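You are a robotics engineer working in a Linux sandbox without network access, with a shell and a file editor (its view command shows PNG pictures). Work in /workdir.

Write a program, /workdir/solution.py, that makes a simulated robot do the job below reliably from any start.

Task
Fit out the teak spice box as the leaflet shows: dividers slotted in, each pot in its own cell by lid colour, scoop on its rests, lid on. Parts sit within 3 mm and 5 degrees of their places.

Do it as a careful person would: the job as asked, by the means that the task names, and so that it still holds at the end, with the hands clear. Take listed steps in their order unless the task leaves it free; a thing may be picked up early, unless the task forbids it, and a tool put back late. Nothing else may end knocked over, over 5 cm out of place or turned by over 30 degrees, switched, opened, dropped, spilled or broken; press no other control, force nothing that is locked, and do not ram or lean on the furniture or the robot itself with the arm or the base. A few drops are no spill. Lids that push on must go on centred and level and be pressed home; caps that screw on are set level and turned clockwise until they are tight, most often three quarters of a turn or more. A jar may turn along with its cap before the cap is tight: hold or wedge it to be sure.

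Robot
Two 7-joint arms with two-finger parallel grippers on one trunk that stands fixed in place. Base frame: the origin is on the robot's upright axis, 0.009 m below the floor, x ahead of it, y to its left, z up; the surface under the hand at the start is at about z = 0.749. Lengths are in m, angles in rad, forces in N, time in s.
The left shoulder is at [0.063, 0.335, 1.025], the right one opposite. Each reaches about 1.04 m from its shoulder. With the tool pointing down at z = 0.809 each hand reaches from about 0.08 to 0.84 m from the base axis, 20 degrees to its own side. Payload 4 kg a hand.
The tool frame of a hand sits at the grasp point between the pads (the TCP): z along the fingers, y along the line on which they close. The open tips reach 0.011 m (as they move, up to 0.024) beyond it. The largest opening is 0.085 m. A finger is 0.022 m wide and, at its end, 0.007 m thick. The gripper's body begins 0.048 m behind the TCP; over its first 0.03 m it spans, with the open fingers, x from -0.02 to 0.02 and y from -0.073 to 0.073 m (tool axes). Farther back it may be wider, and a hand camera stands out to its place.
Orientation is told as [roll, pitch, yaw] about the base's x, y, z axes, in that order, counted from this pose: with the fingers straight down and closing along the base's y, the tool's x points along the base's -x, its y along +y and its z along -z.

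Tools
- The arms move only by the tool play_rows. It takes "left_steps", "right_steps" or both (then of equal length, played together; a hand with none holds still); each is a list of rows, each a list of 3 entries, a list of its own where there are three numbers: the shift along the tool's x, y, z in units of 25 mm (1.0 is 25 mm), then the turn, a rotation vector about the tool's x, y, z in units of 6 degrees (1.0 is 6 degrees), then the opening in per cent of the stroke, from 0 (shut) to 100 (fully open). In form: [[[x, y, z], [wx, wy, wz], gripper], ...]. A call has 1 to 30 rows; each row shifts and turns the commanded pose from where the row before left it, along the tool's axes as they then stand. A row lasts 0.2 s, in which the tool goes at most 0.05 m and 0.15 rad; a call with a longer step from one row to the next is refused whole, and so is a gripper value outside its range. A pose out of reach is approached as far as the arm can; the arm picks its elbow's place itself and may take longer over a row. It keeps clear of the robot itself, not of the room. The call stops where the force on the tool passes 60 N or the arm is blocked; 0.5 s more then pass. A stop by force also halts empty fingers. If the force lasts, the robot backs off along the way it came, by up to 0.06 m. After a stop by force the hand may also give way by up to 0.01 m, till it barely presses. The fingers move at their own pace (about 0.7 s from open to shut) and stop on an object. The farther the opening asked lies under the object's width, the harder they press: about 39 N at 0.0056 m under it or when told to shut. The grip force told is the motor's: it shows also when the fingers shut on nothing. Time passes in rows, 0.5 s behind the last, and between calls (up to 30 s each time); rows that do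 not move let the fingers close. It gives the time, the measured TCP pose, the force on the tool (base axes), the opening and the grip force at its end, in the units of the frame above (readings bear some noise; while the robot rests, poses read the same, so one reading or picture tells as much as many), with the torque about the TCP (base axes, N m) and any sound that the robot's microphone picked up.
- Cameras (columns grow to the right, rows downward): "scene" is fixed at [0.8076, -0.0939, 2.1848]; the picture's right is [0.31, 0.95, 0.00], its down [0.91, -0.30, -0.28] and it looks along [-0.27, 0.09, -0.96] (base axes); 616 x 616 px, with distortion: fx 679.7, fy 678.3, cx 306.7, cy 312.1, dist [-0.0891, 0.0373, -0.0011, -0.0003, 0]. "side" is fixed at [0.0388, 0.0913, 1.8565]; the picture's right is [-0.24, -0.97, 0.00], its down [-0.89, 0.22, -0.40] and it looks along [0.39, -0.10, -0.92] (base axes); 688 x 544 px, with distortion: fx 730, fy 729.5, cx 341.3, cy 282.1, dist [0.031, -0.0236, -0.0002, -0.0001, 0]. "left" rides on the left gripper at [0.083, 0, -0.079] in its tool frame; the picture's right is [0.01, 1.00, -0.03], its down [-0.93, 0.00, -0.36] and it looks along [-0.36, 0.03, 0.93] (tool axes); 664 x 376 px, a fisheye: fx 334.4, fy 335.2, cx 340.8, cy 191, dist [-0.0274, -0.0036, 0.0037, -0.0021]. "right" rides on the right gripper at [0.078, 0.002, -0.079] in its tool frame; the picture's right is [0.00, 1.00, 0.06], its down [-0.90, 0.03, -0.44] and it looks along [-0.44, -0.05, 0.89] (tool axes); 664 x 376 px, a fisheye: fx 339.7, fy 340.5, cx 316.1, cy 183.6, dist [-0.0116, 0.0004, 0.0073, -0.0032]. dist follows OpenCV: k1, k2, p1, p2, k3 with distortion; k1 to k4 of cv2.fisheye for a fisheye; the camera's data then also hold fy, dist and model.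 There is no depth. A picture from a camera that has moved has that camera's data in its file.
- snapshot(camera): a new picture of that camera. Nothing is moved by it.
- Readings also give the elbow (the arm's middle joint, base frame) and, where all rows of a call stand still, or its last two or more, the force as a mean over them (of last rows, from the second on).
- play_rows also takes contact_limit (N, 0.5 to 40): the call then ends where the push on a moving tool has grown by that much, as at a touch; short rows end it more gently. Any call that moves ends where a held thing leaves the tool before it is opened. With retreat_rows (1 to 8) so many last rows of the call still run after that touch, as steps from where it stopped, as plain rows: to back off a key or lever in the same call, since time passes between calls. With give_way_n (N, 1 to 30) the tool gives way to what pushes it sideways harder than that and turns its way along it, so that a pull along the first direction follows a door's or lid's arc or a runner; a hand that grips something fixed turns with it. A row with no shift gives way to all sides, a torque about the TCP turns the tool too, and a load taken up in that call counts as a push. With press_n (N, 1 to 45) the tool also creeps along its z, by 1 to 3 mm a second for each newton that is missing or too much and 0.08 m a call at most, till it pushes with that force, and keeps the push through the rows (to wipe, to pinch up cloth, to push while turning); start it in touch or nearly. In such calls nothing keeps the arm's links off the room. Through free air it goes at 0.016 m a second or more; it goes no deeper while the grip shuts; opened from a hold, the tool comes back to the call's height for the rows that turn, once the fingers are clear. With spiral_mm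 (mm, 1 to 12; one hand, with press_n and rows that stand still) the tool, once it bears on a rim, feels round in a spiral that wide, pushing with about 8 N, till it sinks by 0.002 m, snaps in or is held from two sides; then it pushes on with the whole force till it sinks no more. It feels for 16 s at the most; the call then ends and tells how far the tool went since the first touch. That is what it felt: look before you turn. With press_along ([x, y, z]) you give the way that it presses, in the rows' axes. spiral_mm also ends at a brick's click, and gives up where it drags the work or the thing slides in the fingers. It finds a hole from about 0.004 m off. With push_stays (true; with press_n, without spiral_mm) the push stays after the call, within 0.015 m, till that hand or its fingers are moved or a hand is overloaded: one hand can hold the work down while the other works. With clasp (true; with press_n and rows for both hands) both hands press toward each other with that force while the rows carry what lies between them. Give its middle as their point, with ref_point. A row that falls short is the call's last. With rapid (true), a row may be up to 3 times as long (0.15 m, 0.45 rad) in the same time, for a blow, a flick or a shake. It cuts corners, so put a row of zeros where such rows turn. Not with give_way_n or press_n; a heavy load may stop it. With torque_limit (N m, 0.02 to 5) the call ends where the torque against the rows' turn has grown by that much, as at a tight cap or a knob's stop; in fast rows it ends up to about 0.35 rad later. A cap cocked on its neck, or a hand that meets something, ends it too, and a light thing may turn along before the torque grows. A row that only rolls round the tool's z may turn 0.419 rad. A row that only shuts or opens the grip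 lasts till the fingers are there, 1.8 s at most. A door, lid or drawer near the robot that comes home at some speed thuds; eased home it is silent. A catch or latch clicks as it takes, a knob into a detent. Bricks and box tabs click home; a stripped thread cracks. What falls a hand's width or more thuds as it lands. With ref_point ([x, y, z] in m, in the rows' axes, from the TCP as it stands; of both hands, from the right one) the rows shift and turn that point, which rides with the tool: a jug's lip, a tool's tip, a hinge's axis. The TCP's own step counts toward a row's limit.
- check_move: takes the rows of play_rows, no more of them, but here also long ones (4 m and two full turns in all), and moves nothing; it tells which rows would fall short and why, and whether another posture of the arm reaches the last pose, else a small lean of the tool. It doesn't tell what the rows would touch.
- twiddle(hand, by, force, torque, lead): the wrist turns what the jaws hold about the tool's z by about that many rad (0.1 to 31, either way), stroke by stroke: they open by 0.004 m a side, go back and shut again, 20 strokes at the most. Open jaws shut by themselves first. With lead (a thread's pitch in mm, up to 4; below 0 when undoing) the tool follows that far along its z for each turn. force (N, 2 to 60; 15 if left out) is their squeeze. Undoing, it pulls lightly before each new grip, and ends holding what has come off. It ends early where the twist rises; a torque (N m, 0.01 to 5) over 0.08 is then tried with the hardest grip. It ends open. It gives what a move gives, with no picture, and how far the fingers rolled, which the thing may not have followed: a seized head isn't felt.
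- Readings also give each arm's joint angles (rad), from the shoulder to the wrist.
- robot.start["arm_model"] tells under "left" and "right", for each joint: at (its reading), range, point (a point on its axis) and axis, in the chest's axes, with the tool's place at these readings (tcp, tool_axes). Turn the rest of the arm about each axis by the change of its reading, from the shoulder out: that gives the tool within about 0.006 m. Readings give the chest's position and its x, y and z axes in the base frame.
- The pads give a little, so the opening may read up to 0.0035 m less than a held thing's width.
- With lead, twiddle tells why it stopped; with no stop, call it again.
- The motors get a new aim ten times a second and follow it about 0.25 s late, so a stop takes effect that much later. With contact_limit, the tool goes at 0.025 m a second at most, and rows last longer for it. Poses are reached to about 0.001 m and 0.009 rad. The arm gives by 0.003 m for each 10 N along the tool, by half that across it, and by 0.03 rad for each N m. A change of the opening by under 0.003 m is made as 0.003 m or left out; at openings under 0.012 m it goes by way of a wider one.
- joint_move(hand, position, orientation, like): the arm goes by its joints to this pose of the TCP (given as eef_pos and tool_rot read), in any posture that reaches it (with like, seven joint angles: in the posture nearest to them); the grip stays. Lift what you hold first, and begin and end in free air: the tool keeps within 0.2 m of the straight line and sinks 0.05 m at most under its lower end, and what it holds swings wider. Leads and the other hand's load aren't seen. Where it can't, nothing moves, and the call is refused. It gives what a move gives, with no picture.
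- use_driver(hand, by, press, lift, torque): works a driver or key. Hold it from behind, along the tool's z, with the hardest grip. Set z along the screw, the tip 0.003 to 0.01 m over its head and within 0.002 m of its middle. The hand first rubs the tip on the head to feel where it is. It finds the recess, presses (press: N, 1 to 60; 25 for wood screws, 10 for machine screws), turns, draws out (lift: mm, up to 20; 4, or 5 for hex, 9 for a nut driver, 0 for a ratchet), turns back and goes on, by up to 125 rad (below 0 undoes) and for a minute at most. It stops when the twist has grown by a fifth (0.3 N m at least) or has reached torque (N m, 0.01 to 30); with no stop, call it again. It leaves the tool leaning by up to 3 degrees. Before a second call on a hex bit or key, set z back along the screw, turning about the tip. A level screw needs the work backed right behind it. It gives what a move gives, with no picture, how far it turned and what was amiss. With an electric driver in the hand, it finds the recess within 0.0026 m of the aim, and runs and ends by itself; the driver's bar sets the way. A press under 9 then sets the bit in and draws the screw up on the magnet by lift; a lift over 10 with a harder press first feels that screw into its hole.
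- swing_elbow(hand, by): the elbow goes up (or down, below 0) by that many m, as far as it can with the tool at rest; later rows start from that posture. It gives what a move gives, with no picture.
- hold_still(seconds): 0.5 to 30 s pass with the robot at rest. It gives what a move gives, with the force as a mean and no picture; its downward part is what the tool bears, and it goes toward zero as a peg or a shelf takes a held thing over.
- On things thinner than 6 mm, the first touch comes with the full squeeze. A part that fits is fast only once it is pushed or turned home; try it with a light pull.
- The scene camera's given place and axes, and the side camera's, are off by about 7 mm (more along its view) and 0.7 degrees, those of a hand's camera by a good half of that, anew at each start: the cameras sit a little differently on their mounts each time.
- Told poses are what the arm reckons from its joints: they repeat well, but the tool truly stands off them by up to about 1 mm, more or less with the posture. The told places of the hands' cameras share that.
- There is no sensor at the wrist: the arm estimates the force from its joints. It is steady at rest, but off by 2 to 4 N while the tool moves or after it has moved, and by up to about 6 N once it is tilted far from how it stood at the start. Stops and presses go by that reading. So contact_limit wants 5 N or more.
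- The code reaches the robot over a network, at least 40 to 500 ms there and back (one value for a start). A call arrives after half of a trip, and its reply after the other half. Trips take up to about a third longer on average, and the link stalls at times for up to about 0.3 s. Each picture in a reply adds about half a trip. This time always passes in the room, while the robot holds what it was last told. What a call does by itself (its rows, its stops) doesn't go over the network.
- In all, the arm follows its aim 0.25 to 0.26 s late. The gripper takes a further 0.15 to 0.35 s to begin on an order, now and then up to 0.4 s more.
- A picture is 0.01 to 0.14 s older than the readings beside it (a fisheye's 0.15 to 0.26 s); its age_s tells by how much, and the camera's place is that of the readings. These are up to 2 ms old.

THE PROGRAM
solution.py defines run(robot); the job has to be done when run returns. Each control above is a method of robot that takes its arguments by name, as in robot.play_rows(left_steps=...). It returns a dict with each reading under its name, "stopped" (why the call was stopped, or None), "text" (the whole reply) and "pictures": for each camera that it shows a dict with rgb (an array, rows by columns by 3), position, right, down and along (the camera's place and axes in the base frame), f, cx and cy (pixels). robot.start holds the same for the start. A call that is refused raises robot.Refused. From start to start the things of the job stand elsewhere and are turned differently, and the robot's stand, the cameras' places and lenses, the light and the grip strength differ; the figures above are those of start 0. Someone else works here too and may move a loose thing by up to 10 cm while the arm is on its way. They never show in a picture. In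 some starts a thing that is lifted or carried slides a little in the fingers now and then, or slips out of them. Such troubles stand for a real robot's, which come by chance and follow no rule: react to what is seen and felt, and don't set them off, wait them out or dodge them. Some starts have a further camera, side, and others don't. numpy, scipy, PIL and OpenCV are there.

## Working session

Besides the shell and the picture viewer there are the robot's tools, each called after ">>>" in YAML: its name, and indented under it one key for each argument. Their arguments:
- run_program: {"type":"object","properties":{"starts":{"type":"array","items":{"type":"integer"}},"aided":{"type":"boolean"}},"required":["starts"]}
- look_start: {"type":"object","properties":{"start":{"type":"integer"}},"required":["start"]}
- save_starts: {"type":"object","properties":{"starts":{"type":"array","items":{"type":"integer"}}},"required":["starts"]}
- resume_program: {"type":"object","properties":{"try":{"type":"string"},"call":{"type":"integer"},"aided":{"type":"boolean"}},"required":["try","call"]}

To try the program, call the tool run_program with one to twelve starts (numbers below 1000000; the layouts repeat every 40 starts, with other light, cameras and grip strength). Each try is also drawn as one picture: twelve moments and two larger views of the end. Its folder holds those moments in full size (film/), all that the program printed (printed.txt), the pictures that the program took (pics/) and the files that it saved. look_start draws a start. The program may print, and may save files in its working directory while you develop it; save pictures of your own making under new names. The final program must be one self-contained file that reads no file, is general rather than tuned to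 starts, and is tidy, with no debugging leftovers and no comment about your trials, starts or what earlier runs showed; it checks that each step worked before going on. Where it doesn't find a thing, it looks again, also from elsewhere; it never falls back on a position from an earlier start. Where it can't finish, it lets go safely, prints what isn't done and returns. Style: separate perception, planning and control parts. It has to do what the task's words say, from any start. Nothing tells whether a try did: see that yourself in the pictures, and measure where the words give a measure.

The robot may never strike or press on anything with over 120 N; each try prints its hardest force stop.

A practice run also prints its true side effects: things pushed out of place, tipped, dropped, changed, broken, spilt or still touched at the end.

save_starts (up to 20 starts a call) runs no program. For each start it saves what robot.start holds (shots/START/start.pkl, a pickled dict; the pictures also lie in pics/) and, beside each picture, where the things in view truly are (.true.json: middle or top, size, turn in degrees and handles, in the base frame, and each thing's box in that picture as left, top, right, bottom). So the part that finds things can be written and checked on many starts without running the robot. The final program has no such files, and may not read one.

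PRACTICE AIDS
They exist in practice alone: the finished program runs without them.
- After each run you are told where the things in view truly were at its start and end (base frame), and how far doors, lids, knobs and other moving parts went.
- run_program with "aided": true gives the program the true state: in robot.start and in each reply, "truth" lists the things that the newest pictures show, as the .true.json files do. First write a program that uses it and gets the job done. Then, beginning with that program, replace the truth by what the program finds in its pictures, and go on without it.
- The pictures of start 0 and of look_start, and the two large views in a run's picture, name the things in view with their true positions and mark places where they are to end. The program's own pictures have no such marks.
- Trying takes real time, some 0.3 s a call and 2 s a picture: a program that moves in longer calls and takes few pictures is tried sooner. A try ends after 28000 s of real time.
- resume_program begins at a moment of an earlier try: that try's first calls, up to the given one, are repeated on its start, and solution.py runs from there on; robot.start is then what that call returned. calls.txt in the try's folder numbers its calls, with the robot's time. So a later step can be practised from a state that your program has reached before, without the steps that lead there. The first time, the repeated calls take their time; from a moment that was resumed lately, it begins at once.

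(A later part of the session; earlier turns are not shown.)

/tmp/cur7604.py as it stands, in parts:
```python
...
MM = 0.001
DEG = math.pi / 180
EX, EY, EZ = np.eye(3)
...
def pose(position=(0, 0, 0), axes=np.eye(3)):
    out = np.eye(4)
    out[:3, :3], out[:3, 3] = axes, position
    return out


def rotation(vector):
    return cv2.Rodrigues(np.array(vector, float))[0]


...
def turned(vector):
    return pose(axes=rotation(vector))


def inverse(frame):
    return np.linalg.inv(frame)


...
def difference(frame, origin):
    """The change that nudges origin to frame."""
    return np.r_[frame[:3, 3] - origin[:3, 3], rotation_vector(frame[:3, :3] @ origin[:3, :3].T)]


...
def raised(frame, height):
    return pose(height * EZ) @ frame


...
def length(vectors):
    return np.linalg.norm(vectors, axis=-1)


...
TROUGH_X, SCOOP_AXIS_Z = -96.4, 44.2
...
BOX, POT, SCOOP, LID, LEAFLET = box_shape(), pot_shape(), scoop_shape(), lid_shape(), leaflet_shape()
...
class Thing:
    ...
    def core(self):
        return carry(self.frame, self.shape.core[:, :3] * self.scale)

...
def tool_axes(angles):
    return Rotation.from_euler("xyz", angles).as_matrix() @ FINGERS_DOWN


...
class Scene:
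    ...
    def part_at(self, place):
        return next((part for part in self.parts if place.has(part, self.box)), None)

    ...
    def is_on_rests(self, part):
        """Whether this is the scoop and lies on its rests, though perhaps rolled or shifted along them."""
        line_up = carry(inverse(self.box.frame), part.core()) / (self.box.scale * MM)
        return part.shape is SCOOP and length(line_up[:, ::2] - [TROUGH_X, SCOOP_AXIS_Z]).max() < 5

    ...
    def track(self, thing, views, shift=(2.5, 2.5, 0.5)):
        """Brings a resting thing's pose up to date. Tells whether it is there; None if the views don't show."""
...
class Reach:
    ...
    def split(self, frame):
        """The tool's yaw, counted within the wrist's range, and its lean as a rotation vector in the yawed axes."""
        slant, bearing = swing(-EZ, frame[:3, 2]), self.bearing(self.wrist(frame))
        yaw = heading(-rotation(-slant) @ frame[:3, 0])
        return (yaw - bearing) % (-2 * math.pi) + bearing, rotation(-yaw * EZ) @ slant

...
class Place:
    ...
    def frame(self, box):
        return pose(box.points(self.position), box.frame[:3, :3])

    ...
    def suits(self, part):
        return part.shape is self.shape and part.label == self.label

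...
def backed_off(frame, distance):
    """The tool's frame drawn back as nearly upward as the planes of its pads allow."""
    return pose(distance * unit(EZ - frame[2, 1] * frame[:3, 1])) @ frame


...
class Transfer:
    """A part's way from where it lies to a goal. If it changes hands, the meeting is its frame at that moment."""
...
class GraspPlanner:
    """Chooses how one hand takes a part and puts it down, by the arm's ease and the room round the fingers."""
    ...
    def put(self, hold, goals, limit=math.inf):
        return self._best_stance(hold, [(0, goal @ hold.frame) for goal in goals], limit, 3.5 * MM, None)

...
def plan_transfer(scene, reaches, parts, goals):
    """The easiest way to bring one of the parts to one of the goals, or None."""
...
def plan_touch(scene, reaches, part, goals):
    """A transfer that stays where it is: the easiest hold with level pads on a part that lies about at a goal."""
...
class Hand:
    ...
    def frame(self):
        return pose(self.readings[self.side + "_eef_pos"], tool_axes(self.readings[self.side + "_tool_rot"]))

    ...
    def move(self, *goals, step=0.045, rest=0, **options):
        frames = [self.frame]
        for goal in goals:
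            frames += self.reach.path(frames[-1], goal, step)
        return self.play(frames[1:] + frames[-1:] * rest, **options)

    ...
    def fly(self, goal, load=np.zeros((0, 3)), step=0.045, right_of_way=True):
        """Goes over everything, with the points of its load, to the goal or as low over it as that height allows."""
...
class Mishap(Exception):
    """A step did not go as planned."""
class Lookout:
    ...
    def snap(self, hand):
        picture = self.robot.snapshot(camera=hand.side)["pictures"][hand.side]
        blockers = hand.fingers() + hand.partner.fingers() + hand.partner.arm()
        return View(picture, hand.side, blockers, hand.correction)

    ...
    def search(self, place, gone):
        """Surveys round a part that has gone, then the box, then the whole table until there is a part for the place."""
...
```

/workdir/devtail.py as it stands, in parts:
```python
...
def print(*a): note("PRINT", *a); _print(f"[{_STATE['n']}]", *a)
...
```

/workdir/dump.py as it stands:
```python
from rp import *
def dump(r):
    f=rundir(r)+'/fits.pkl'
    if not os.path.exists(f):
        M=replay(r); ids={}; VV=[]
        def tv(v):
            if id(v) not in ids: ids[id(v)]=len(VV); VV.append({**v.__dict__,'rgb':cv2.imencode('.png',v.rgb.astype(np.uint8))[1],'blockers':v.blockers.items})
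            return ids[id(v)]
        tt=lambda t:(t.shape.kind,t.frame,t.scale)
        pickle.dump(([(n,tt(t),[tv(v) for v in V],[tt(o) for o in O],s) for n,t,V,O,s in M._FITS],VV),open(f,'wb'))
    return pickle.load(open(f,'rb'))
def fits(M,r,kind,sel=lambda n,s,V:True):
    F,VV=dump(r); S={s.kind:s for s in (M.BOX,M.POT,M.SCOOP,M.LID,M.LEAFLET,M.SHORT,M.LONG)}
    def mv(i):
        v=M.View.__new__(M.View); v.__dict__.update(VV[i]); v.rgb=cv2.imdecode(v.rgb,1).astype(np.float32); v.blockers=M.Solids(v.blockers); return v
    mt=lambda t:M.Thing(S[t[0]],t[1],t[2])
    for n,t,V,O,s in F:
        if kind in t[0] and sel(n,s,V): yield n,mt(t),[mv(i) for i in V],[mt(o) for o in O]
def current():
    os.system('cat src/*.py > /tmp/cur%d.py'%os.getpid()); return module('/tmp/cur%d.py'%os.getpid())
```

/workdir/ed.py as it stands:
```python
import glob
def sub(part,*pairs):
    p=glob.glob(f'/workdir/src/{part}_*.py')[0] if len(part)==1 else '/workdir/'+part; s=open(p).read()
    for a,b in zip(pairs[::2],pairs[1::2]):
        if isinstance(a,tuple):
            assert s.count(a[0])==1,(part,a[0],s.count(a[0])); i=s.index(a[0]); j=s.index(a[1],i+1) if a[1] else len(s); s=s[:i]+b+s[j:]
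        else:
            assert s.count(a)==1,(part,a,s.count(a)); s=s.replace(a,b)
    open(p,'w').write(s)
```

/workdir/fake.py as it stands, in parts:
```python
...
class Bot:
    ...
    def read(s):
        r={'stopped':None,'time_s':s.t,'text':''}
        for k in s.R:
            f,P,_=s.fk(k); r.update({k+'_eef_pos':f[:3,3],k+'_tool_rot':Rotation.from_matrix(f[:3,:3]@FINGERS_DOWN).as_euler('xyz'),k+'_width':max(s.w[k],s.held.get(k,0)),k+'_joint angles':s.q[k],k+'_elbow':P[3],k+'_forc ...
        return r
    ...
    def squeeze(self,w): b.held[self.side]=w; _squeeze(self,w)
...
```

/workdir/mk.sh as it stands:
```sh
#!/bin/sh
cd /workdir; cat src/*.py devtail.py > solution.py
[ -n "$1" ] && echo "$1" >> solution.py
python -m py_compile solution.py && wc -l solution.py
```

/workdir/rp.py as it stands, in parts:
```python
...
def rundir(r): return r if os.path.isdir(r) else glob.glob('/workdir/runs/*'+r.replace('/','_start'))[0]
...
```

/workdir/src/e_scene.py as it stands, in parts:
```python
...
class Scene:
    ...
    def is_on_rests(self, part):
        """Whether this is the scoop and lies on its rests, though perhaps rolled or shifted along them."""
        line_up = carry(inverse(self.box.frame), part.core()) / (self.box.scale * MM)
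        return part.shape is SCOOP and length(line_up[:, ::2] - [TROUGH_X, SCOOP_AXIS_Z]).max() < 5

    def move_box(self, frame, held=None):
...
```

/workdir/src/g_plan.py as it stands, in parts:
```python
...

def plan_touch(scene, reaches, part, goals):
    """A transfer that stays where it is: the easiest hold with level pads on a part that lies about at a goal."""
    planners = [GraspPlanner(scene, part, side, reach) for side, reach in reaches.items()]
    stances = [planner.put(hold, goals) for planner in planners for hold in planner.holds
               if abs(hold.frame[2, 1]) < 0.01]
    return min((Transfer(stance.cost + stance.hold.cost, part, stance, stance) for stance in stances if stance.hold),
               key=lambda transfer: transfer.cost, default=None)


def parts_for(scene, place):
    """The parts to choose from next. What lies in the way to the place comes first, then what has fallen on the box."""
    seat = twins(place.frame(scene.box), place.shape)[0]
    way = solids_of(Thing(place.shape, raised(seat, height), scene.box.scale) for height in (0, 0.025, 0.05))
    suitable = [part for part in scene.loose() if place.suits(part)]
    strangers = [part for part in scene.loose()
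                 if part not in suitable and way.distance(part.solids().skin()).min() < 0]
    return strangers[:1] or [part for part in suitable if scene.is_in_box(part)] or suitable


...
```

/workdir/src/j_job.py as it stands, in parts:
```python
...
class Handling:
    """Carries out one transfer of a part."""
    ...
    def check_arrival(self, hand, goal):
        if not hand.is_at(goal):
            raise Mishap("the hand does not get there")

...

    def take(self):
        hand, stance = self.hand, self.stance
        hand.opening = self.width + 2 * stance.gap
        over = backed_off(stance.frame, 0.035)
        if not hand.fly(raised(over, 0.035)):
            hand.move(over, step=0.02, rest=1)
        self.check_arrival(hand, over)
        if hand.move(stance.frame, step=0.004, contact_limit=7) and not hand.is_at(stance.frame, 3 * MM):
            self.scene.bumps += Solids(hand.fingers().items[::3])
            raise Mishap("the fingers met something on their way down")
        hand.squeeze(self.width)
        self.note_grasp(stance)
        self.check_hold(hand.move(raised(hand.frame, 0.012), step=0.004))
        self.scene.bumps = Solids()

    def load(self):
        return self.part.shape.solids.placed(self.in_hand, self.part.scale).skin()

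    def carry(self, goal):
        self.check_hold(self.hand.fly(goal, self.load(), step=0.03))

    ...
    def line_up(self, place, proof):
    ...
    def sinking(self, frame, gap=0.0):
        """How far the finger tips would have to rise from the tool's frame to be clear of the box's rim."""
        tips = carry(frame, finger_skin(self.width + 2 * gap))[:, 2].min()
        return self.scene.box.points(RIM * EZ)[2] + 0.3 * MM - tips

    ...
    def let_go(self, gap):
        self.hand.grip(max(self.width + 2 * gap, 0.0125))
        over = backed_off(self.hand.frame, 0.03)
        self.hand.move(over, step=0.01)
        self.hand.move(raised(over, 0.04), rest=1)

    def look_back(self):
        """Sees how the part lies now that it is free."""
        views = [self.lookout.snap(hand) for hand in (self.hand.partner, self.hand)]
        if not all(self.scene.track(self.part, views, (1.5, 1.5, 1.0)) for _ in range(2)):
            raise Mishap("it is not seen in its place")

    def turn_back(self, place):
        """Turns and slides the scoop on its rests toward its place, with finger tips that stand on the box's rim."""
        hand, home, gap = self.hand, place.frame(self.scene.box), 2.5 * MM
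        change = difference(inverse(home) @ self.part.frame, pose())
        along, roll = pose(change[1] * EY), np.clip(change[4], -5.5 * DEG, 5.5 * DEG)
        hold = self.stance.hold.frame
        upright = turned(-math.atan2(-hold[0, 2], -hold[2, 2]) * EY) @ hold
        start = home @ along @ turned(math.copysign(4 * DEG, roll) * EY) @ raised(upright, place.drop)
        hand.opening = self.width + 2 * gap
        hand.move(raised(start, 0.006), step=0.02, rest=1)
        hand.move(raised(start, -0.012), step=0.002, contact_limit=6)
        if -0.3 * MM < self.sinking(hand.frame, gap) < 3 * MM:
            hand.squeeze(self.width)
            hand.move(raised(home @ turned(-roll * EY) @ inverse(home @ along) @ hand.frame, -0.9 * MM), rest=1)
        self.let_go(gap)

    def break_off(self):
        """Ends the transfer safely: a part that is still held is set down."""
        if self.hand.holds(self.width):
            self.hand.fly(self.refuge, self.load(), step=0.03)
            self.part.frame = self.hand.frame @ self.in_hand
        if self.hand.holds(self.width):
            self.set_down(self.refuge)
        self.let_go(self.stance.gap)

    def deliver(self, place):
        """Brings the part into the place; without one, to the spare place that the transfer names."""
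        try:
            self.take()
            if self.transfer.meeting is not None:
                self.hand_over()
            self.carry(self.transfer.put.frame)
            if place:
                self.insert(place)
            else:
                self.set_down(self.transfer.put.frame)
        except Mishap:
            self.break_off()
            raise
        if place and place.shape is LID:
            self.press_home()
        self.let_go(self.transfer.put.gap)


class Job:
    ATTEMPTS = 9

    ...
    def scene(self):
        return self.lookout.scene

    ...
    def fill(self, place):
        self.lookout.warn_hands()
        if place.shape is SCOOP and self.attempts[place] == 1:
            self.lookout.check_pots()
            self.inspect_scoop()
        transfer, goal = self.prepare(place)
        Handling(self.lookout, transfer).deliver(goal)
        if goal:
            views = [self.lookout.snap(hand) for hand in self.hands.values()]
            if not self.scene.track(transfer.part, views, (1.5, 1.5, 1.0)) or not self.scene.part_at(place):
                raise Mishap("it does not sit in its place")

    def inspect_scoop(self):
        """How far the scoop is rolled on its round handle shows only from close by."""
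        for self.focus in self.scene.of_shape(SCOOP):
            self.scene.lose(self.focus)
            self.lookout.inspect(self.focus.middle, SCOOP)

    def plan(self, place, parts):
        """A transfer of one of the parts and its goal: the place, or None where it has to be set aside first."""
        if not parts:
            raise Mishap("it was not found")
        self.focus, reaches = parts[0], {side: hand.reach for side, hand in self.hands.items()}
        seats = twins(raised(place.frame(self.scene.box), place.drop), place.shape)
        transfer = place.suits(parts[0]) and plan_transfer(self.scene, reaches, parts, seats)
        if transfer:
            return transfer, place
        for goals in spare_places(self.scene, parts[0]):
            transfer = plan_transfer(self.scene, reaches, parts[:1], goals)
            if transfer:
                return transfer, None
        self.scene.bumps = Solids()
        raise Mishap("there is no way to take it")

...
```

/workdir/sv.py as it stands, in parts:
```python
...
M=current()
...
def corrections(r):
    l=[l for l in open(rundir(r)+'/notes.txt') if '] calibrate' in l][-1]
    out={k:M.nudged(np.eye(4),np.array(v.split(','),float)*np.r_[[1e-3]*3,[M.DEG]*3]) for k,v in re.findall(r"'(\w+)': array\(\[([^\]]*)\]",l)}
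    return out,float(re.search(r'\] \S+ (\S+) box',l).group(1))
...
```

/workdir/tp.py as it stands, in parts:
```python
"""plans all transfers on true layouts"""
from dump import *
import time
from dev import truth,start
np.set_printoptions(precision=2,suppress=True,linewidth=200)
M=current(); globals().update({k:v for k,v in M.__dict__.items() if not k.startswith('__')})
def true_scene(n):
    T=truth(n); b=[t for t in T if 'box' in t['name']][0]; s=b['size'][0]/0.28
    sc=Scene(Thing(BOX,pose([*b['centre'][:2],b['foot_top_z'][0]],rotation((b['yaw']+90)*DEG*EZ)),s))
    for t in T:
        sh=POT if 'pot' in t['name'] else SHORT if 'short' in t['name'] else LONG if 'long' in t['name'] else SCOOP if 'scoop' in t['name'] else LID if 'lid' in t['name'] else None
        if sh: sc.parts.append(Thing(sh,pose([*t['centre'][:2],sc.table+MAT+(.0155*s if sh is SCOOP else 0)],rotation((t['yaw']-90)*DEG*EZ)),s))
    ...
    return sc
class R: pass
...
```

```bash
cd /workdir && for s in 6 12 25; do echo $s; grep -E "EXP|STOP|TEXT" runs/023_start$s/notes.txt | grep -v "as much as was asked"| sed 's/^[^E]*EXP//' | cut -c1-70; done; python er3.py 023/6 023/12 023/25 | grep rele | cut -c1-400; grep -E "survey|lead|inspect|lose" runs/023_start25/notes.txt | cut -c1-200; grep " add " runs/023_start25/notes.txt | cut -c1-90,150-200
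```

```text
6
 held [ 0.79  0.78  3.26 -0.02 -0.06 -0.07] free [  0.38   0.65   0.25
 roll -15.0 aim -9.5 got -5.2  [-0.03 -0.09 -0.18] [10.8, 10.8] [-0.  
 roll -5.2 aim 0.0 got -12.0  [ 0.38  0.16 -0.17] [10.8, 10.8] [-0.  0
 roll -12.0 aim -6.5 got -3.1  [0.35 0.3  0.09] [10.8, 10.8] [2. 0. 1.
 roll -3.1 aim -8.0 got -3.1  [0.56 0.54 0.24] [10.8, 10.8] [-1.  2.  
 roll -3.1 aim -8.0 got -6.4  [0.46 0.38 0.27] [10.8, 10.8] [-1.  1.  
 roll -6.4 aim -0.9 got -11.0  [0.86 0.17 0.24] [10.8, 10.8] [-1. -0. 
 roll -11.0 aim -5.5 got -12.3  [ 0.73 -0.16  0.25] [10.8, 10.8] [ 1. 
 roll -12.3 aim -6.8 got -5.0  [ 0.4   0.85 -0.02] [10.8, 10.8] [-1.  
 roll -5.0 aim 0.0 got -12.7  [ 0.44  0.76 -0.4 ] [10.8, 10.8] [-1. -0
 roll -12.7 aim -7.2 got 12.0  [ 1.1   0.24 -0.15] [10.8, 10.8] [-0.  
 roll 12.0 aim 6.5 got 10.1  [ 1.03  0.46 -0.1 ] [10.8, 10.8] [-1.  1.
 roll 10.1 aim 4.6 got 9.7  [1.18 0.6  0.08] [10.8, 10.8] [0. 0. 2.] [
 roll 9.7 aim 4.2 got 11.6  [ 1.1   0.67 -0.09] [10.8, 10.8] [-0.  1. 
 roll 11.6 aim 6.1 got 11.9  [ 1.07  0.62 -0.11] [10.8, 10.8] [-1.  0.
12
 held [-0.61  0.17  2.96 -0.11  0.52 -0.34] free [-0.28 -0.39 -0.88 -0
 roll -2.3 aim -7.8 got -8.0  [ 0.02 -0.09 -0.48] [11.6, 11.6] [-0. -0
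 roll -8.0 aim -2.5 got -3.7  [ 0.02  0.54 -0.48] [11.6, 11.6] [0. 0. 
 roll -3.7 aim 0.0 got -1.2  [-0.15  0.31 -0.59] [11.6, 11.6] [-1. -0.
 roll -1.2 aim -6.7 got -8.7  [ 0.14 -0.09 -0.36] [11.6, 11.6] [-2. -1
 roll -8.7 aim -3.2 got -2.6  [-0.11  0.26 -0.58] [11.6, 11.6] [-1.  1
 roll -2.6 aim -8.0 got -7.6  [-0.07  0.36 -0.77] [11.6, 11.6] [-0. -1
 roll -7.6 aim -2.1 got -0.4  [-0.24  0.08 -0.73] [11.6, 11.6] [0. 0. 
 roll -0.4 aim -5.9 got -6.2  [-0.01  0.34 -0.63] [11.6, 11.6] [-1. -2
 roll -6.2 aim -0.7 got -0.6  [ 0.02  0.41 -0.48] [11.6, 11.6] [-1.  0
 roll -0.6 aim -6.1 got -7.1  [-0.03 -0.95 -0.6 ] [11.6, 11.6] [-1. -0
 roll -7.1 aim -1.6 got 0.1  [ 0.2   0.21 -0.48] [11.6, 11.6] [-1.  0.
 roll 0.1 aim 5.6 got 7.2  [-0.22  0.31 -0.73] [11.6, 11.6] [-0.  0.  
 roll 7.2 aim 1.7 got 0.7  [-0.08  0.11 -0.33] [11.6, 11.6] [ 0. -0.  
 roll 0.7 aim 6.2 got 8.7  [-0.19  0.57 -0.77] [11.6, 11.6] [-1.  1.  
25
 held [ 0.63 -0.15  4.83 -0.44  2.57 -0.01] free [ 0.31 -0.29  0.76 -0
 roll -8.0 aim -2.5 got -4.6  [ 0.3  -0.14  0.89] [12.7, 12.7] [-0. -0
 roll -4.6 aim 0.0 got 0.5  [ 0.22 -0.1   0.98] [12.7, 12.7] [-0.  0. 
 roll 0.5 aim 6.0 got 5.0  [0.22 0.4  0.84] [12.7, 12.7] [0. 0. 1.] [1
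 roll 5.0 aim 0.0 got -0.9  [0.03 0.34 1.18] [12.7, 12.7] [-1.  0.  0.
 roll -0.9 aim -6.4 got -5.1  [ 0.32 -0.17  0.97] [12.7, 12.7] [-0. -0
 roll -5.1 aim 0.0 got 0.7  [0.18 0.06 1.03] [12.7, 12.7] [ 2. -0.  1.
 roll 0.7 aim 6.2 got 4.9  [0.06 0.55 1.11] [12.7, 12.7] [0. 0. 2.] [0
 roll 4.9 aim 0.0 got -0.5  [0.21 0.43 0.78] [12.7, 12.7] [1. 0. 2.] [
 roll -0.5 aim -6.0 got -6.2  [ 0.35 -0.15  0.96] [12.7, 12.7] [-1. -1
 roll -6.2 aim -0.7 got -1.3  [0.36 0.3  0.71] [12.7, 12.7] [-1.  0.  
 roll -1.3 aim -6.8 got -5.1  [ 0.19 -0.12  0.98] [12.7, 12.7] [-1.  1
 roll -5.1 aim 0.0 got 0.8  [ 0.21 -0.15  0.97] [12.7, 12.7] [-0. -1. 
 roll 0.8 aim 6.3 got 3.4  [ 0.17 -0.31  0.88] [12.7, 12.7] [1. 1. 0.]
 roll 3.4 aim 8.0 got 8.5  [-0.05 -0.31  1.31] [12.7, 12.7] [-0.  1.  
   release | 0.2>0.5 f2 | 0.2>-0.6 f-2 | 0.4>-1.0 f-2 | 0.3>0.3 f-4 | -0.2>-0.1 f-4 | 0.2>0.1 f-4 | 0.3>-1.0 f-4 | 0.2>-1.0 f-3 | 0.1>-0.4 f-3 | 0.4>-0.6 f-2 | 0.3>-1.0 f-2 | -1.3>-2.4 f-2 | -0.1>-0.2 f-4 | -0.3>-0.5 f-1 | -0.4>-0.5 f-5
   release | 0.4>1.1 f-0 | 0.4>-0.5 f-1 | 0.2>-0.3 f-1 | 0.4>-0.5 f-2 | 0.1>-0.6 f-0 | 0.3>-0.6 f-1 | 0.3>-0.4 f-1 | 0.3>-0.4 f-2 | 0.3>-0.4 f-1 | 0.3>-0.6 f-1 | 0.5>-0.4 f-1 | 0.4>-0.3 f-1 | 0.2>-0.2 f-1 | 0.4>-0.2 f-1 | 0.1>-0.3 f-1
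   release | 1.0>1.3 f0 | 0.1>-0.8 f-2 | 0.4>-1.0 f-1 | -0.2>-0.7 f-1 | -0.3>-0.9 f-2 | -0.1>-0.7 f-2 | 0.1>-1.0 f-2 | -0.2>-1.0 f-2 | -0.2>-0.8 f-1 | -0.1>-0.9 f-0 | -0.3>-1.4 f-1 | -0.2>-0.6 f-0 | -0.1>-1.1 f-1 | 0.0>-1.0 f-2 | -0.2>-0.9 f-2
[45 123s] survey [0.65 0.35 0.76] cpu 28
[57 162s] lead long divider 0.82 (np.float64(0.8), 295, 0.0) [475.5 339.7 761. ] lean 0.0 x [0.99 0.12 0.  ] z [-0.  0.  1.]
[57 162s] lead long divider 0.57 (np.float64(0.55), 279, 0.0) [489.5 289.4 798.3] lean 20.0 x [ 0.94  0.11 -0.33] z [ 0.34 -0.06  0.94]
[57 162s] inspect [0.48 0.34 0.76] long divider
[36 99s] add lid 0.80 (np.float64(0.78), 379, 0.0) [ 782.5 -293.   793.4] lean 0.1 x [0.99
[36 99s] add short divider 0.84 (np.float64(0.82), 217, 0.0) [ 635.6 -317.8  761.6] lean 0
[36 99s] add short divider 0.83 (np.float64(0.81), 231, 0.0) [ 561.  -330.4  761.5] lean 0
[36 99s] add short divider 0.81 (np.float64(0.79), 237, 0.0) [ 598.3 -324.1  761.8] lean 0
[45 123s] add pot 0.83 (np.float64(0.81), 344, 0.0) [705.7 324.3 778.6] lean 0.9 x [ 1.   8.76]
[45 123s] add pot 0.80 (np.float64(0.78), 267, 0.0) [781.5 336.  778.8] lean 0.7 x [ 1.   45]
[45 123s] add pot 0.79 (np.float64(0.77), 377, 0.0) [615.6 491.4 778.2] lean 0.5 x [ 1. -0
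[45 123s] add pot 0.79 (np.float64(0.77), 217, 0.0) [779.4 489.5 777.8] lean 1.0 x [ 1.   .76]
[45 123s] add pot 0.79 (np.float64(0.77), 365, 0.0) [618.1 324.8 778.4] lean 1.3 x [ 1.   92]
[45 123s] add pot 0.79 (np.float64(0.77), 388, 0.0) [647.3 262.1 778.3] lean 1.5 x [ 1. -0
[45 123s] add pot 0.78 (np.float64(0.76), 281, 0.0) [715.5 398.4 778.5] lean 0.7 x [ 1.  0
[45 123s] add pot 0.78 (np.float64(0.76), 292, 0.0) [783.9 417.  779.4] lean 0.3 x [1. 0. 
[45 123s] add pot 0.78 (np.float64(0.76), 368, 0.0) [711.6 245.  778.4] lean 1.2 x [1. 0. 
[45 123s] add pot 0.77 (np.float64(0.75), 193, 0.0) [804.6 249.4 778.4] lean 0.2 x [1. 0. 
[45 123s] add pot 0.75 (np.float64(0.73), 335, 0.0) [631.6 391.6 778.5] lean 0.8 x [ 1. -0
[45 123s] add pot 0.74 (np.float64(0.72), 296, 0.0) [689.  485.7 778.4] lean 0.6 x [ 1. -0
[45 123s] add long divider 0.80 (np.float64(0.78), 306, 0.0) [513.1 344.5 761. ] lean 0.1 
[45 123s] add scoop 0.78 (np.float64(0.77), 235, 0.0) [560.9 350.  761.3] lean 3.6 x [0.99
[65 211s] add long divider 0.81 (np.float64(0.79), 215, 0.0) [475.5 339.6 760.7] lean 0.2 
```

```bash
cd /workdir && cat > er5.py <<'E'
from sv import *
np.set_printoptions(precision=1,suppress=True,linewidth=200)
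fr=lambda R,sd='left': M.pose(R[sd+'_eef_pos'],M.tool_axes(R[sd+'_tool_rot']))
for k,run in enumerate(sys.argv[1:]):
    s,L=load(run); cor,sc=corrections(run); N=open(rundir(run)+'/notes.txt').read(); m=re.search(r'calibrate \[(.*?)\] (\S+)',N)
    box=M.pose(np.array(m.group(1).split(),float)/1e3,M.rotation(float(m.group(2))*M.DEG*M.EZ)); home=box@M.pose(np.array([M.TROUGH_X,0,M.SCOOP_AXIS_Z])*sc/1e3)
    for n,r0,aim,got in re.findall(r'\[(\d+) \S+ EXP roll (\S+) aim (\S+) got (\S+)',N)[:14 if k==0 else 4]:
        n=int(n)
        if 'left_width' not in L[n-8][2]: continue
        R=[L[n-1-j][2] for j in (7,6,5,4)]; F=[M.inverse(home)@fr(r) for r in R]
        X=np.array([M.carry(f,[0,0,.024])*1e3 for f in F])
        print(n,r0,aim,got,'x',X[:,0],'z',X[:,2],'tilt',np.array([np.degrees(-f[0,2]) for f in F]),'fx',np.array([r['left_force'][0] for r in R]),'fz',np.array([r['left_force'][2] for r in R]),R[1]['left_grasp_force'])
E
python er5.py 023/6 023/12; grep "take cost" runs/023_start6/notes.txt
```

```text
81 -15.0 -9.5 -5.2 x [0.2 0.  0.3 0.5] z [3.6 3.5 3.7 2.9] tilt [-4.  -4.   1.4  1.4] fx [-0.4  0.   0.   0.8] fz [ 0.6 -0.8  1.5 -0.9] 33.8
90 -5.2 0.0 -12.0 x [-0.   0.   0.2 -0.3] z [3.7 4.  3.8 2.4] tilt [-3.9 -3.9  1.1  1.1] fx [-0.1 -0.6 -0.4 -1.2] fz [0.8 1.5 2.4 0.1] 34.0
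99 -12.0 -6.5 -3.1 x [-0.1 -0.1  0.3  0.3] z [3.7 4.1 3.9 3.9] tilt [-3.6 -3.7  1.4  1.4] fx [ 1.6  1.8  0.4 -1.2] fz [1.  1.1 4.  0.4] 33.4
108 -3.1 -8.0 -3.1 x [0.3 0.6 0.2 0. ] z [3.3 3.6 3.2 3.2] tilt [ 3.9  3.5 -0.9 -0.7] fx [-0.7 -1.   0.7  0.7] fz [ 1.6  1.6  3.1 -0.9] 34.0
117 -3.1 -8.0 -6.4 x [0.5 0.6 0.2 0.1] z [2.9 3.7 3.5 3.4] tilt [ 3.6  3.6 -0.8 -0.6] fx [-0.8  0.4  0.9  1.1] fz [ 2.1  2.2  3.6 -0.7] 34.2
126 -6.4 -0.9 -11.0 x [ 1.  -0.1  0.4 -0. ] z [3.6 3.9 3.8 2.5] tilt [-3.7 -3.8  1.4  1.5] fx [-0.7 -0.3 -1.2 -1.3] fz [-0.2 -0.5  3.  -1. ] 33.4
135 -11.0 -5.5 -12.3 x [-0.7 -0.3  0.5 -1.6] z [3.7 4.1 3.8 2.6] tilt [-3.5 -3.9  1.3  1.5] fx [ 0.6  3.6  3.2 -1.4] fz [ 0.2  3.1  1.7 -1.6] 33.3
144 -12.3 -6.8 -5.0 x [0.2 0.2 0.6 0.6] z [3.6 3.6 3.7 3. ] tilt [-3.7 -3.6  1.3  1.3] fx [-0.9 -0.9 -0.8 -0.3] fz [ 0.6  0.   2.1 -0.6] 32.9
153 -5.0 0.0 -12.7 x [-0.2  0.   0.4  0.2] z [3.6 3.9 3.7 2.7] tilt [-4.  -4.   0.6  0.7] fx [-0.7  0.4  0.2 -1.2] fz [-0.4 -1.   1.8  0.1] 33.5
162 -12.7 -7.2 12.0 x [ 0.4  0.   0.4 -0.5] z [3.8 4.3 3.9 2.6] tilt [-3.9 -4.   1.3  1.4] fx [-0.1  0.7 -0.8 -2.9] fz [2.2 3.2 2.1 0.1] 32.8
171 12.0 6.5 10.1 x [-1.3  0.9  0.8 -0.6] z [1.9 2.4 2.2 1.1] tilt [ 3.9  3.7 -1.5 -1.3] fx [-1.2  0.6  1.6 -1. ] fz [0.9 0.4 2.3 0.7] 33.1
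180 10.1 4.6 9.7 x [1.1 1.2 0.8 0.6] z [2.8 3.1 3.4 3.3] tilt [ 3.7  3.4 -1.5 -1.3] fx [ 0.2  1.6  1.9 -0.1] fz [ 2.4  3.   2.9 -1.1] 33.0
189 9.7 4.2 11.6 x [ 1.2  1.3  1.1 -0.2] z [3.3 3.4 3.1 2.9] tilt [ 3.8  3.6 -1.3 -1.3] fx [-0.1  2.5  2.8  1.5] fz [1.4 0.8 3.3 2.1] 33.3
198 11.6 6.1 11.9 x [0.8 1.1 1.  0.9] z [3.3 3.3 3.1 3. ] tilt [ 3.6  3.9 -1.5 -1.5] fx [-0.6  2.4  3.2  0.2] fz [ 3.5  2.8  4.3 -0.7] 33.3
85 -2.3 -7.8 -8.0 x [1.  0.4 0.5 0.4] z [-0.3  0.   0.1 -0.8] tilt [ 3.9  3.9 -1.3 -1.2] fx [-0.2 -0.4 -2.  -0.2] fz [0.2 0.4 1.8 1. ] 26.4
94 -8.0 -2.5 -3.7 x [-0.   0.2  0.2 -0.1] z [-0.2  0.  -0.1 -0.6] tilt [-3.7 -3.8  1.4  1.4] fx [ 0.2  0.8  1.2 -1.1] fz [ 0.4 -0.2  1.1  0.4] 25.5
103 -3.7 0.0 -1.2 x [-0.3  0.1  0.5  0.3] z [ 0.   0.2 -0.  -0.9] tilt [-3.8 -3.9 -0.6 -0.6] fx [-0.9  0.2 -0.6 -0.2] fz [0.9 0.4 2.9 1.1] 25.9
112 -1.2 -6.7 -8.7 x [ 0.4  0.3  0.3 -0.4] z [-0.1 -0.1 -0.1 -0.8] tilt [ 3.8  3.8 -1.7 -1.6] fx [-1.6 -1.4  1.4 -2. ] fz [0.9 0.9 2.1 2. ] 35.6
[48 146s] take cost 7.12: left cost 3.31 gap 2.5 yaw -266 tilt 19 hold [ 0.    8.93 21.86] -> left cost 3.09 gap 6.0 yaw -274 tilt 20 hold [ 0.    8.93 21.86] 
```

```bash
cd /workdir && python - <<'E'
from ed import sub
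sub('e','''        line_up = carry(inverse(self.box.frame), part.core()) / (self.box.scale * MM)
        return part.shape is SCOOP and length(line_up[:, ::2] - [TROUGH_X, SCOOP_AXIS_Z]).max() < 5
''','''        core = carry(inverse(self.box.frame), part.core()) / (self.box.scale * MM)
        off_line = length(core[:, ::2] - [TROUGH_X, SCOOP_AXIS_Z]).max()
        return part.shape is SCOOP and off_line < 5 and core[0, 1] < core[-1, 1]
''')
sub('j',('    def take(self):','        if hand.move(stance.frame, step=0.004'),'''    def go_over(self):
        hand, over = self.hand, backed_off(self.stance.frame, 0.035)
        hand.opening = self.width + 2 * self.stance.gap
        if not hand.fly(raised(over, 0.035)):
            hand.move(over, step=0.02, rest=1)
        self.check_arrival(hand, over)

    def take(self):
        hand, stance = self.hand, self.stance
        self.go_over()
''',
('    def look_back(self):','    def break_off'),'''    def look_back(self):
        """Sees how the part lies now that it is free."""
        views = [self.lookout.snap(hand) for hand in (self.hand.partner, self.hand)]
        if not all(self.scene.track(self.part, views, (1.5, 1.5, 1.0)) for _ in range(2)):
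            raise Mishap("it is not seen in its place")

    def turn_back(self, place):
        """Turns and slides the scoop a little on its rests, with finger tips that just reach over the box's rim.

        It stays pressed down while they open, as it would spin otherwise."""
        hand, home, gap = self.hand, place.frame(self.scene.box), 2.5 * MM
        change = difference(inverse(home) @ self.part.frame, pose())
        now, roll = home @ pose(change[1] * EY), np.clip(change[4], -5.5 * DEG, 5.5 * DEG)
        start = now @ turned(math.copysign(4 * DEG, roll) * EY) @ raised(self.stance.hold.frame, place.drop)
        hand.opening = self.width + 2 * gap
        hand.move(raised(start, 0.006), step=0.02, rest=1)
        hand.move(raised(start, -0.012), step=0.002, contact_limit=6)
        if -0.3 * MM < self.sinking(hand.frame, gap) < 3 * MM:
            hand.squeeze(self.width)
            hand.move(raised(home @ turned(-roll * EY) @ inverse(now) @ hand.frame, -0.9 * MM), rest=1)
        self.let_go(gap)

    def set_right(self, place):
        """Sets right a scoop that has rolled as it came down on its rests."""
        self.go_over()
        for _ in range(5):
            if self.scene.is_on_rests(self.part) and not self.scene.part_at(place):
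                self.turn_back(place)
                self.look_back()

''',
'''        self.let_go(self.transfer.put.gap)
''','''        self.let_go(self.transfer.put.gap)
        if place:
            self.part.frame = place.frame(self.scene.box) if place.drop else self.part.frame
            self.look_back()
''',
('        Handling(self.lookout, transfer).deliver(goal)','    def inspect_scoop'),'''        handling = Handling(self.lookout, transfer)
        if goal and self.scene.is_on_rests(transfer.part):
            handling.set_right(goal)
        else:
            handling.deliver(goal)
        if goal and not self.scene.part_at(goal) and not self.scene.is_on_rests(transfer.part):
            raise Mishap("it does not sit in its place")

''',
'''        transfer = place.suits(parts[0]) and plan_transfer(self.scene, reaches, parts, seats)
''','''        planner = plan_touch if self.scene.is_on_rests(parts[0]) else plan_transfer
        transfer = place.suits(parts[0]) and planner(self.scene, reaches, parts, seats)
''')
sub('g',('def plan_touch','def parts_for'),'''def plan_touch(scene, reaches, parts, goals):
    """A transfer that stays where it is: the easiest hold with upright pads on a part that lies about at a goal."""
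    planners = [GraspPlanner(scene, part, side, reach) for part in parts for side, reach in reaches.items()]
    best = Transfer(math.inf)
    for planner in planners:
        for hold in (hold for hold in planner.holds if abs(hold.frame[2, 1]) < 0.01):
            stance = planner.put(hold, goals, best.cost)
            cost = stance.cost + hold.cost + 10 * abs(hold.frame[2, 0])
            if cost < best.cost:
                best = Transfer(cost, planner.part, stance, stance)
    return best if best.part else None


''')
E
./mk.sh; cat fake.py; cat dump.py | head -40
```

```text
2348 solution.py
"""python fake.py starts...: the whole job on a kinematic stand-in, perception stubbed"""
from tp import *
class Bot:
    class Refused(Exception): pass
    def __init__(s,n):
        s.start=start(n); s.R={k:Reach(s.start,k) for k in('left','right')}; s.q={k:np.array(s.start[k+'_joint angles']) for k in s.R}
        s.w={k:.085 for k in s.R}; s.t=0; s.n=0; s.notes={}; s.title='start'; s.jm=0; s.job=None; s.held={}
    def fk(s,k): return s.R[k]._forward(s.q[k])
    def flag(s,what,val):
        key=(s.title,what); s.notes[key]=min(s.notes.get(key,(9e9,)),(round(val*1e3),s.n))
    def read(s):
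        r={'stopped':None,'time_s':s.t,'text':''}
        for k in s.R:
            f,P,_=s.fk(k); r.update({k+'_eef_pos':f[:3,3],k+'_tool_rot':Rotation.from_matrix(f[:3,:3]@FINGERS_DOWN).as_euler('xyz'),k+'_width':max(s.w[k],s.held.get(k,0)),k+'_joint angles':s.q[k],k+'_elbow':P[3],k+'_force':[0,0,0]})
        return r
    def ik(s,k,f,shares):
        R=s.R[k]
        for sh in shares:
            tool,P,A=s.fk(k); J=np.c_[np.cross(A,tool[:3,3]-P),A].T; d=np.linalg.lstsq(J,difference(f,tool),rcond=1e-3)[0]
            at=np.abs(s.q[k]+sh*d)>R.limits
            if at.any(): d=np.linalg.lstsq(J*~at,difference(f,tool),rcond=2e-2)[0]
            s.q[k]=np.clip(s.q[k]+sh*d/max(1,np.abs(d).max()/.4),-R.limits,R.limits)
        e=separation(s.fk(k)[0],f)
        if e[0]>.003 or e[1]>.02: s.flag('short'+k[0],-e[0]-e[1]/10)
    def check(s,k):
        sk={a:s.R[a].skeleton(s.fk(a)[0],s.fk(a)[1][3]) for a in s.R}; g=gap_between(*sk.values()); f,P,_=s.fk(k); sc=s.scene
        if g<.135: s.flag('gap',g)
        if k=='left':
            rel=sk[k][:16]-sc.box.middle; d=length(np.maximum(np.c_[rel[:,0]+.25,.48-rel[:,1]],0))[4:].min()
            if d<.075: s.flag('rack',d)
        if P[3][0]<.03: s.flag('elbowback'+k[0],P[3][0])
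        pts=carry(f,np.vstack([SKIN,finger_solids(max(s.w[k],s.held.get(k,0))).skin()[::5]]))
        d=sc.leaflet.solids().distance(pts).min()
        if d<.02: s.flag('leaflet'+k[0],d)
        if s.w[k]>.084 and f[2,3]<sc.table+.2:
            d=solids_of(o for o in sc.others() if o is not sc.leaflet).distance(pts).min()
            if d<.008: s.flag('things'+k[0],d)
    def play_rows(s,**kw):
        s.n+=1; s.t+=.7
        for k in s.R:
            f=s.fk(k)[0]
            for i,(a,b,g) in enumerate(kw.get(k+'_steps',[])):
                assert length(a)*.025<=.05 and length(b)*6*DEG<=.15 and 0<=g<=100
                f=f@pose(np.multiply(a,.025),rotation(np.multiply(b,6*DEG))); s.ik(k,f,(.4,1,1)); s.w[k]=g*.00085; s.t+=.2
                if i%2: s.check(k)
        s.say('rows',kw); return s.read()
    def say(s,what,kw):
        if VERB[0]<=s.n<=VERB[1]: print(s.n,what,*[(k,s.fk(k)[0][:3,3],s.fk(k)[0][:3,2],s.fk(k)[1][3],s.q[k]) for k in s.R if k+'_steps' in kw])
    def joint_move(s,hand,position,orientation,like):
        s.n+=1; q0=s.q[hand]; s.q[hand]=np.clip(like,-s.R[hand].limits,s.R[hand].limits); s.ik(hand,pose(position,tool_axes(orientation)),(1,)*5); q1=s.q[hand]
        for u in np.linspace(0,1,int(np.abs(q1-q0).max()/.15)+2): s.q[hand]=q0+u*(q1-q0); s.check(hand)
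        s.t+=1+3.5*np.abs(q1-q0).max(); s.jm+=1
        if np.abs(q1-q0).max()>2 and s.n>4: s.flag('bigjm'+hand[0],-np.abs(q1-q0).max()/100)
        s.say('joint',[hand+'_steps']); return s.read()
VERB=eval(os.environ.get('V','0,0'))
SKIN=WRIST_SOLIDS.skin()[::3]
def setup(n):
    b=Bot(n); sc=b.scene=true_scene(n); B=sc.box; s=B.scale; rng=np.random.default_rng(n)
    sc.leaflet=Thing(LEAFLET,pose(B.frame[:3,3]+[.145+.04*s*rng.random(),rng.uniform(-.07,.05),.005],rotation(-60*DEG*EY)),1.)
    l=max(sc.of_shape(LONG),key=lambda p:p.middle[0]); h=max(sc.of_shape(SHORT),key=lambda p:p.middle[0]); up=lambda p:min(twins(p.frame,LONG),key=lambda f:-f[0,0])
    sc.parts+=[Thing(SCOOP,up(l)@pose([.04*s,0,.0157*s]),s),Thing(LID,up(h)@pose([.15*s,0,0]),s)]
    j=b.job=Job(b); cols=list(rng.permutation(list(LID_COLOURS)))
    M.Lookout.snap=lambda self,hand:None; M.find_box=lambda *a:B; M.calibrate=lambda *a:{k:pose() for k in b.R}; M.Scene=lambda box:sc
    sc.find_leaflet=sc.track=lambda *a:True; sc.read_leaflet=lambda v:cols; sc.seek=lambda *a:None; sc.missing=lambda:{}; M.Chart=lambda *a:None
    M.Handling.find_box=M.Handling.find_in_hand=M.Handling.is_home=lambda *a:True
    M.Job.inspect_scoop=lambda self:self.lookout.inspect(sc.of_shape(SCOOP)[0].middle,SCOOP); M.Lookout.search=lambda *a:None
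    def squeeze(self,w): b.held[self.side]=w; _squeeze(self,w)
    def hand_over(self): b.flag('HO',self.transfer.cost/100); _ho(self)
    def attempt(self,place):
        if not hasattr(b,'all'): b.all=list(sc.places)
        b.title=place.title.replace(' divider','').replace(' ','_') if place.shape is not POT else 'pot%d'%(b.all.index(place)-5)
        for _ in range(3):
            if parts_for(sc,place) and not sc.part_at(place): _attempt(self,place)
        if not sc.part_at(place): sc.places.remove(place)
    M.Hand.squeeze=squeeze; M.Handling.hand_over=hand_over; M.Job.attempt=attempt; M.print=lambda *a:b.flag(str(a[0]),0)
    return b,j
_squeeze,_attempt,_ho=M.Hand.squeeze,M.Job.attempt,M.Handling.hand_over
if __name__=='__main__':
    for n in map(int,sys.argv[1:]):
        t0=time.time(); b,j=setup(n); j.work()
        print(n,b.scene.box.middle[:2],f't{b.t:.0f} jm{b.jm} cpu{time.time()-t0:.0f}',' '.join(f'{k[0]}:{k[1]}{v[0]}@{v[1]}' for k,v in b.notes.items()),flush=True)
from rp import *
def dump(r):
    f=rundir(r)+'/fits.pkl'
    if not os.path.exists(f):
        M=replay(r); ids={}; VV=[]
        def tv(v):
            if id(v) not in ids: ids[id(v)]=len(VV); VV.append({**v.__dict__,'rgb':cv2.imencode('.png',v.rgb.astype(np.uint8))[1],'blockers':v.blockers.items})
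            return ids[id(v)]
        tt=lambda t:(t.shape.kind,t.frame,t.scale)
        pickle.dump(([(n,tt(t),[tv(v) for v in V],[tt(o) for o in O],s) for n,t,V,O,s in M._FITS],VV),open(f,'wb'))
    return pickle.load(open(f,'rb'))
def fits(M,r,kind,sel=lambda n,s,V:True):
    F,VV=dump(r); S={s.kind:s for s in (M.BOX,M.POT,M.SCOOP,M.LID,M.LEAFLET,M.SHORT,M.LONG)}
    def mv(i):
        v=M.View.__new__(M.View); v.__dict__.update(VV[i]); v.rgb=cv2.imdecode(v.rgb,1).astype(np.float32); v.blockers=M.Solids(v.blockers); return v
    mt=lambda t:M.Thing(S[t[0]],t[1],t[2])
    for n,t,V,O,s in F:
        if kind in t[0] and sel(n,s,V): yield n,mt(t),[mv(i) for i in V],[mt(o) for o in O]
def current():
    os.system('cat src/*.py > /tmp/cur%d.py'%os.getpid()); return module('/tmp/cur%d.py'%os.getpid())
```

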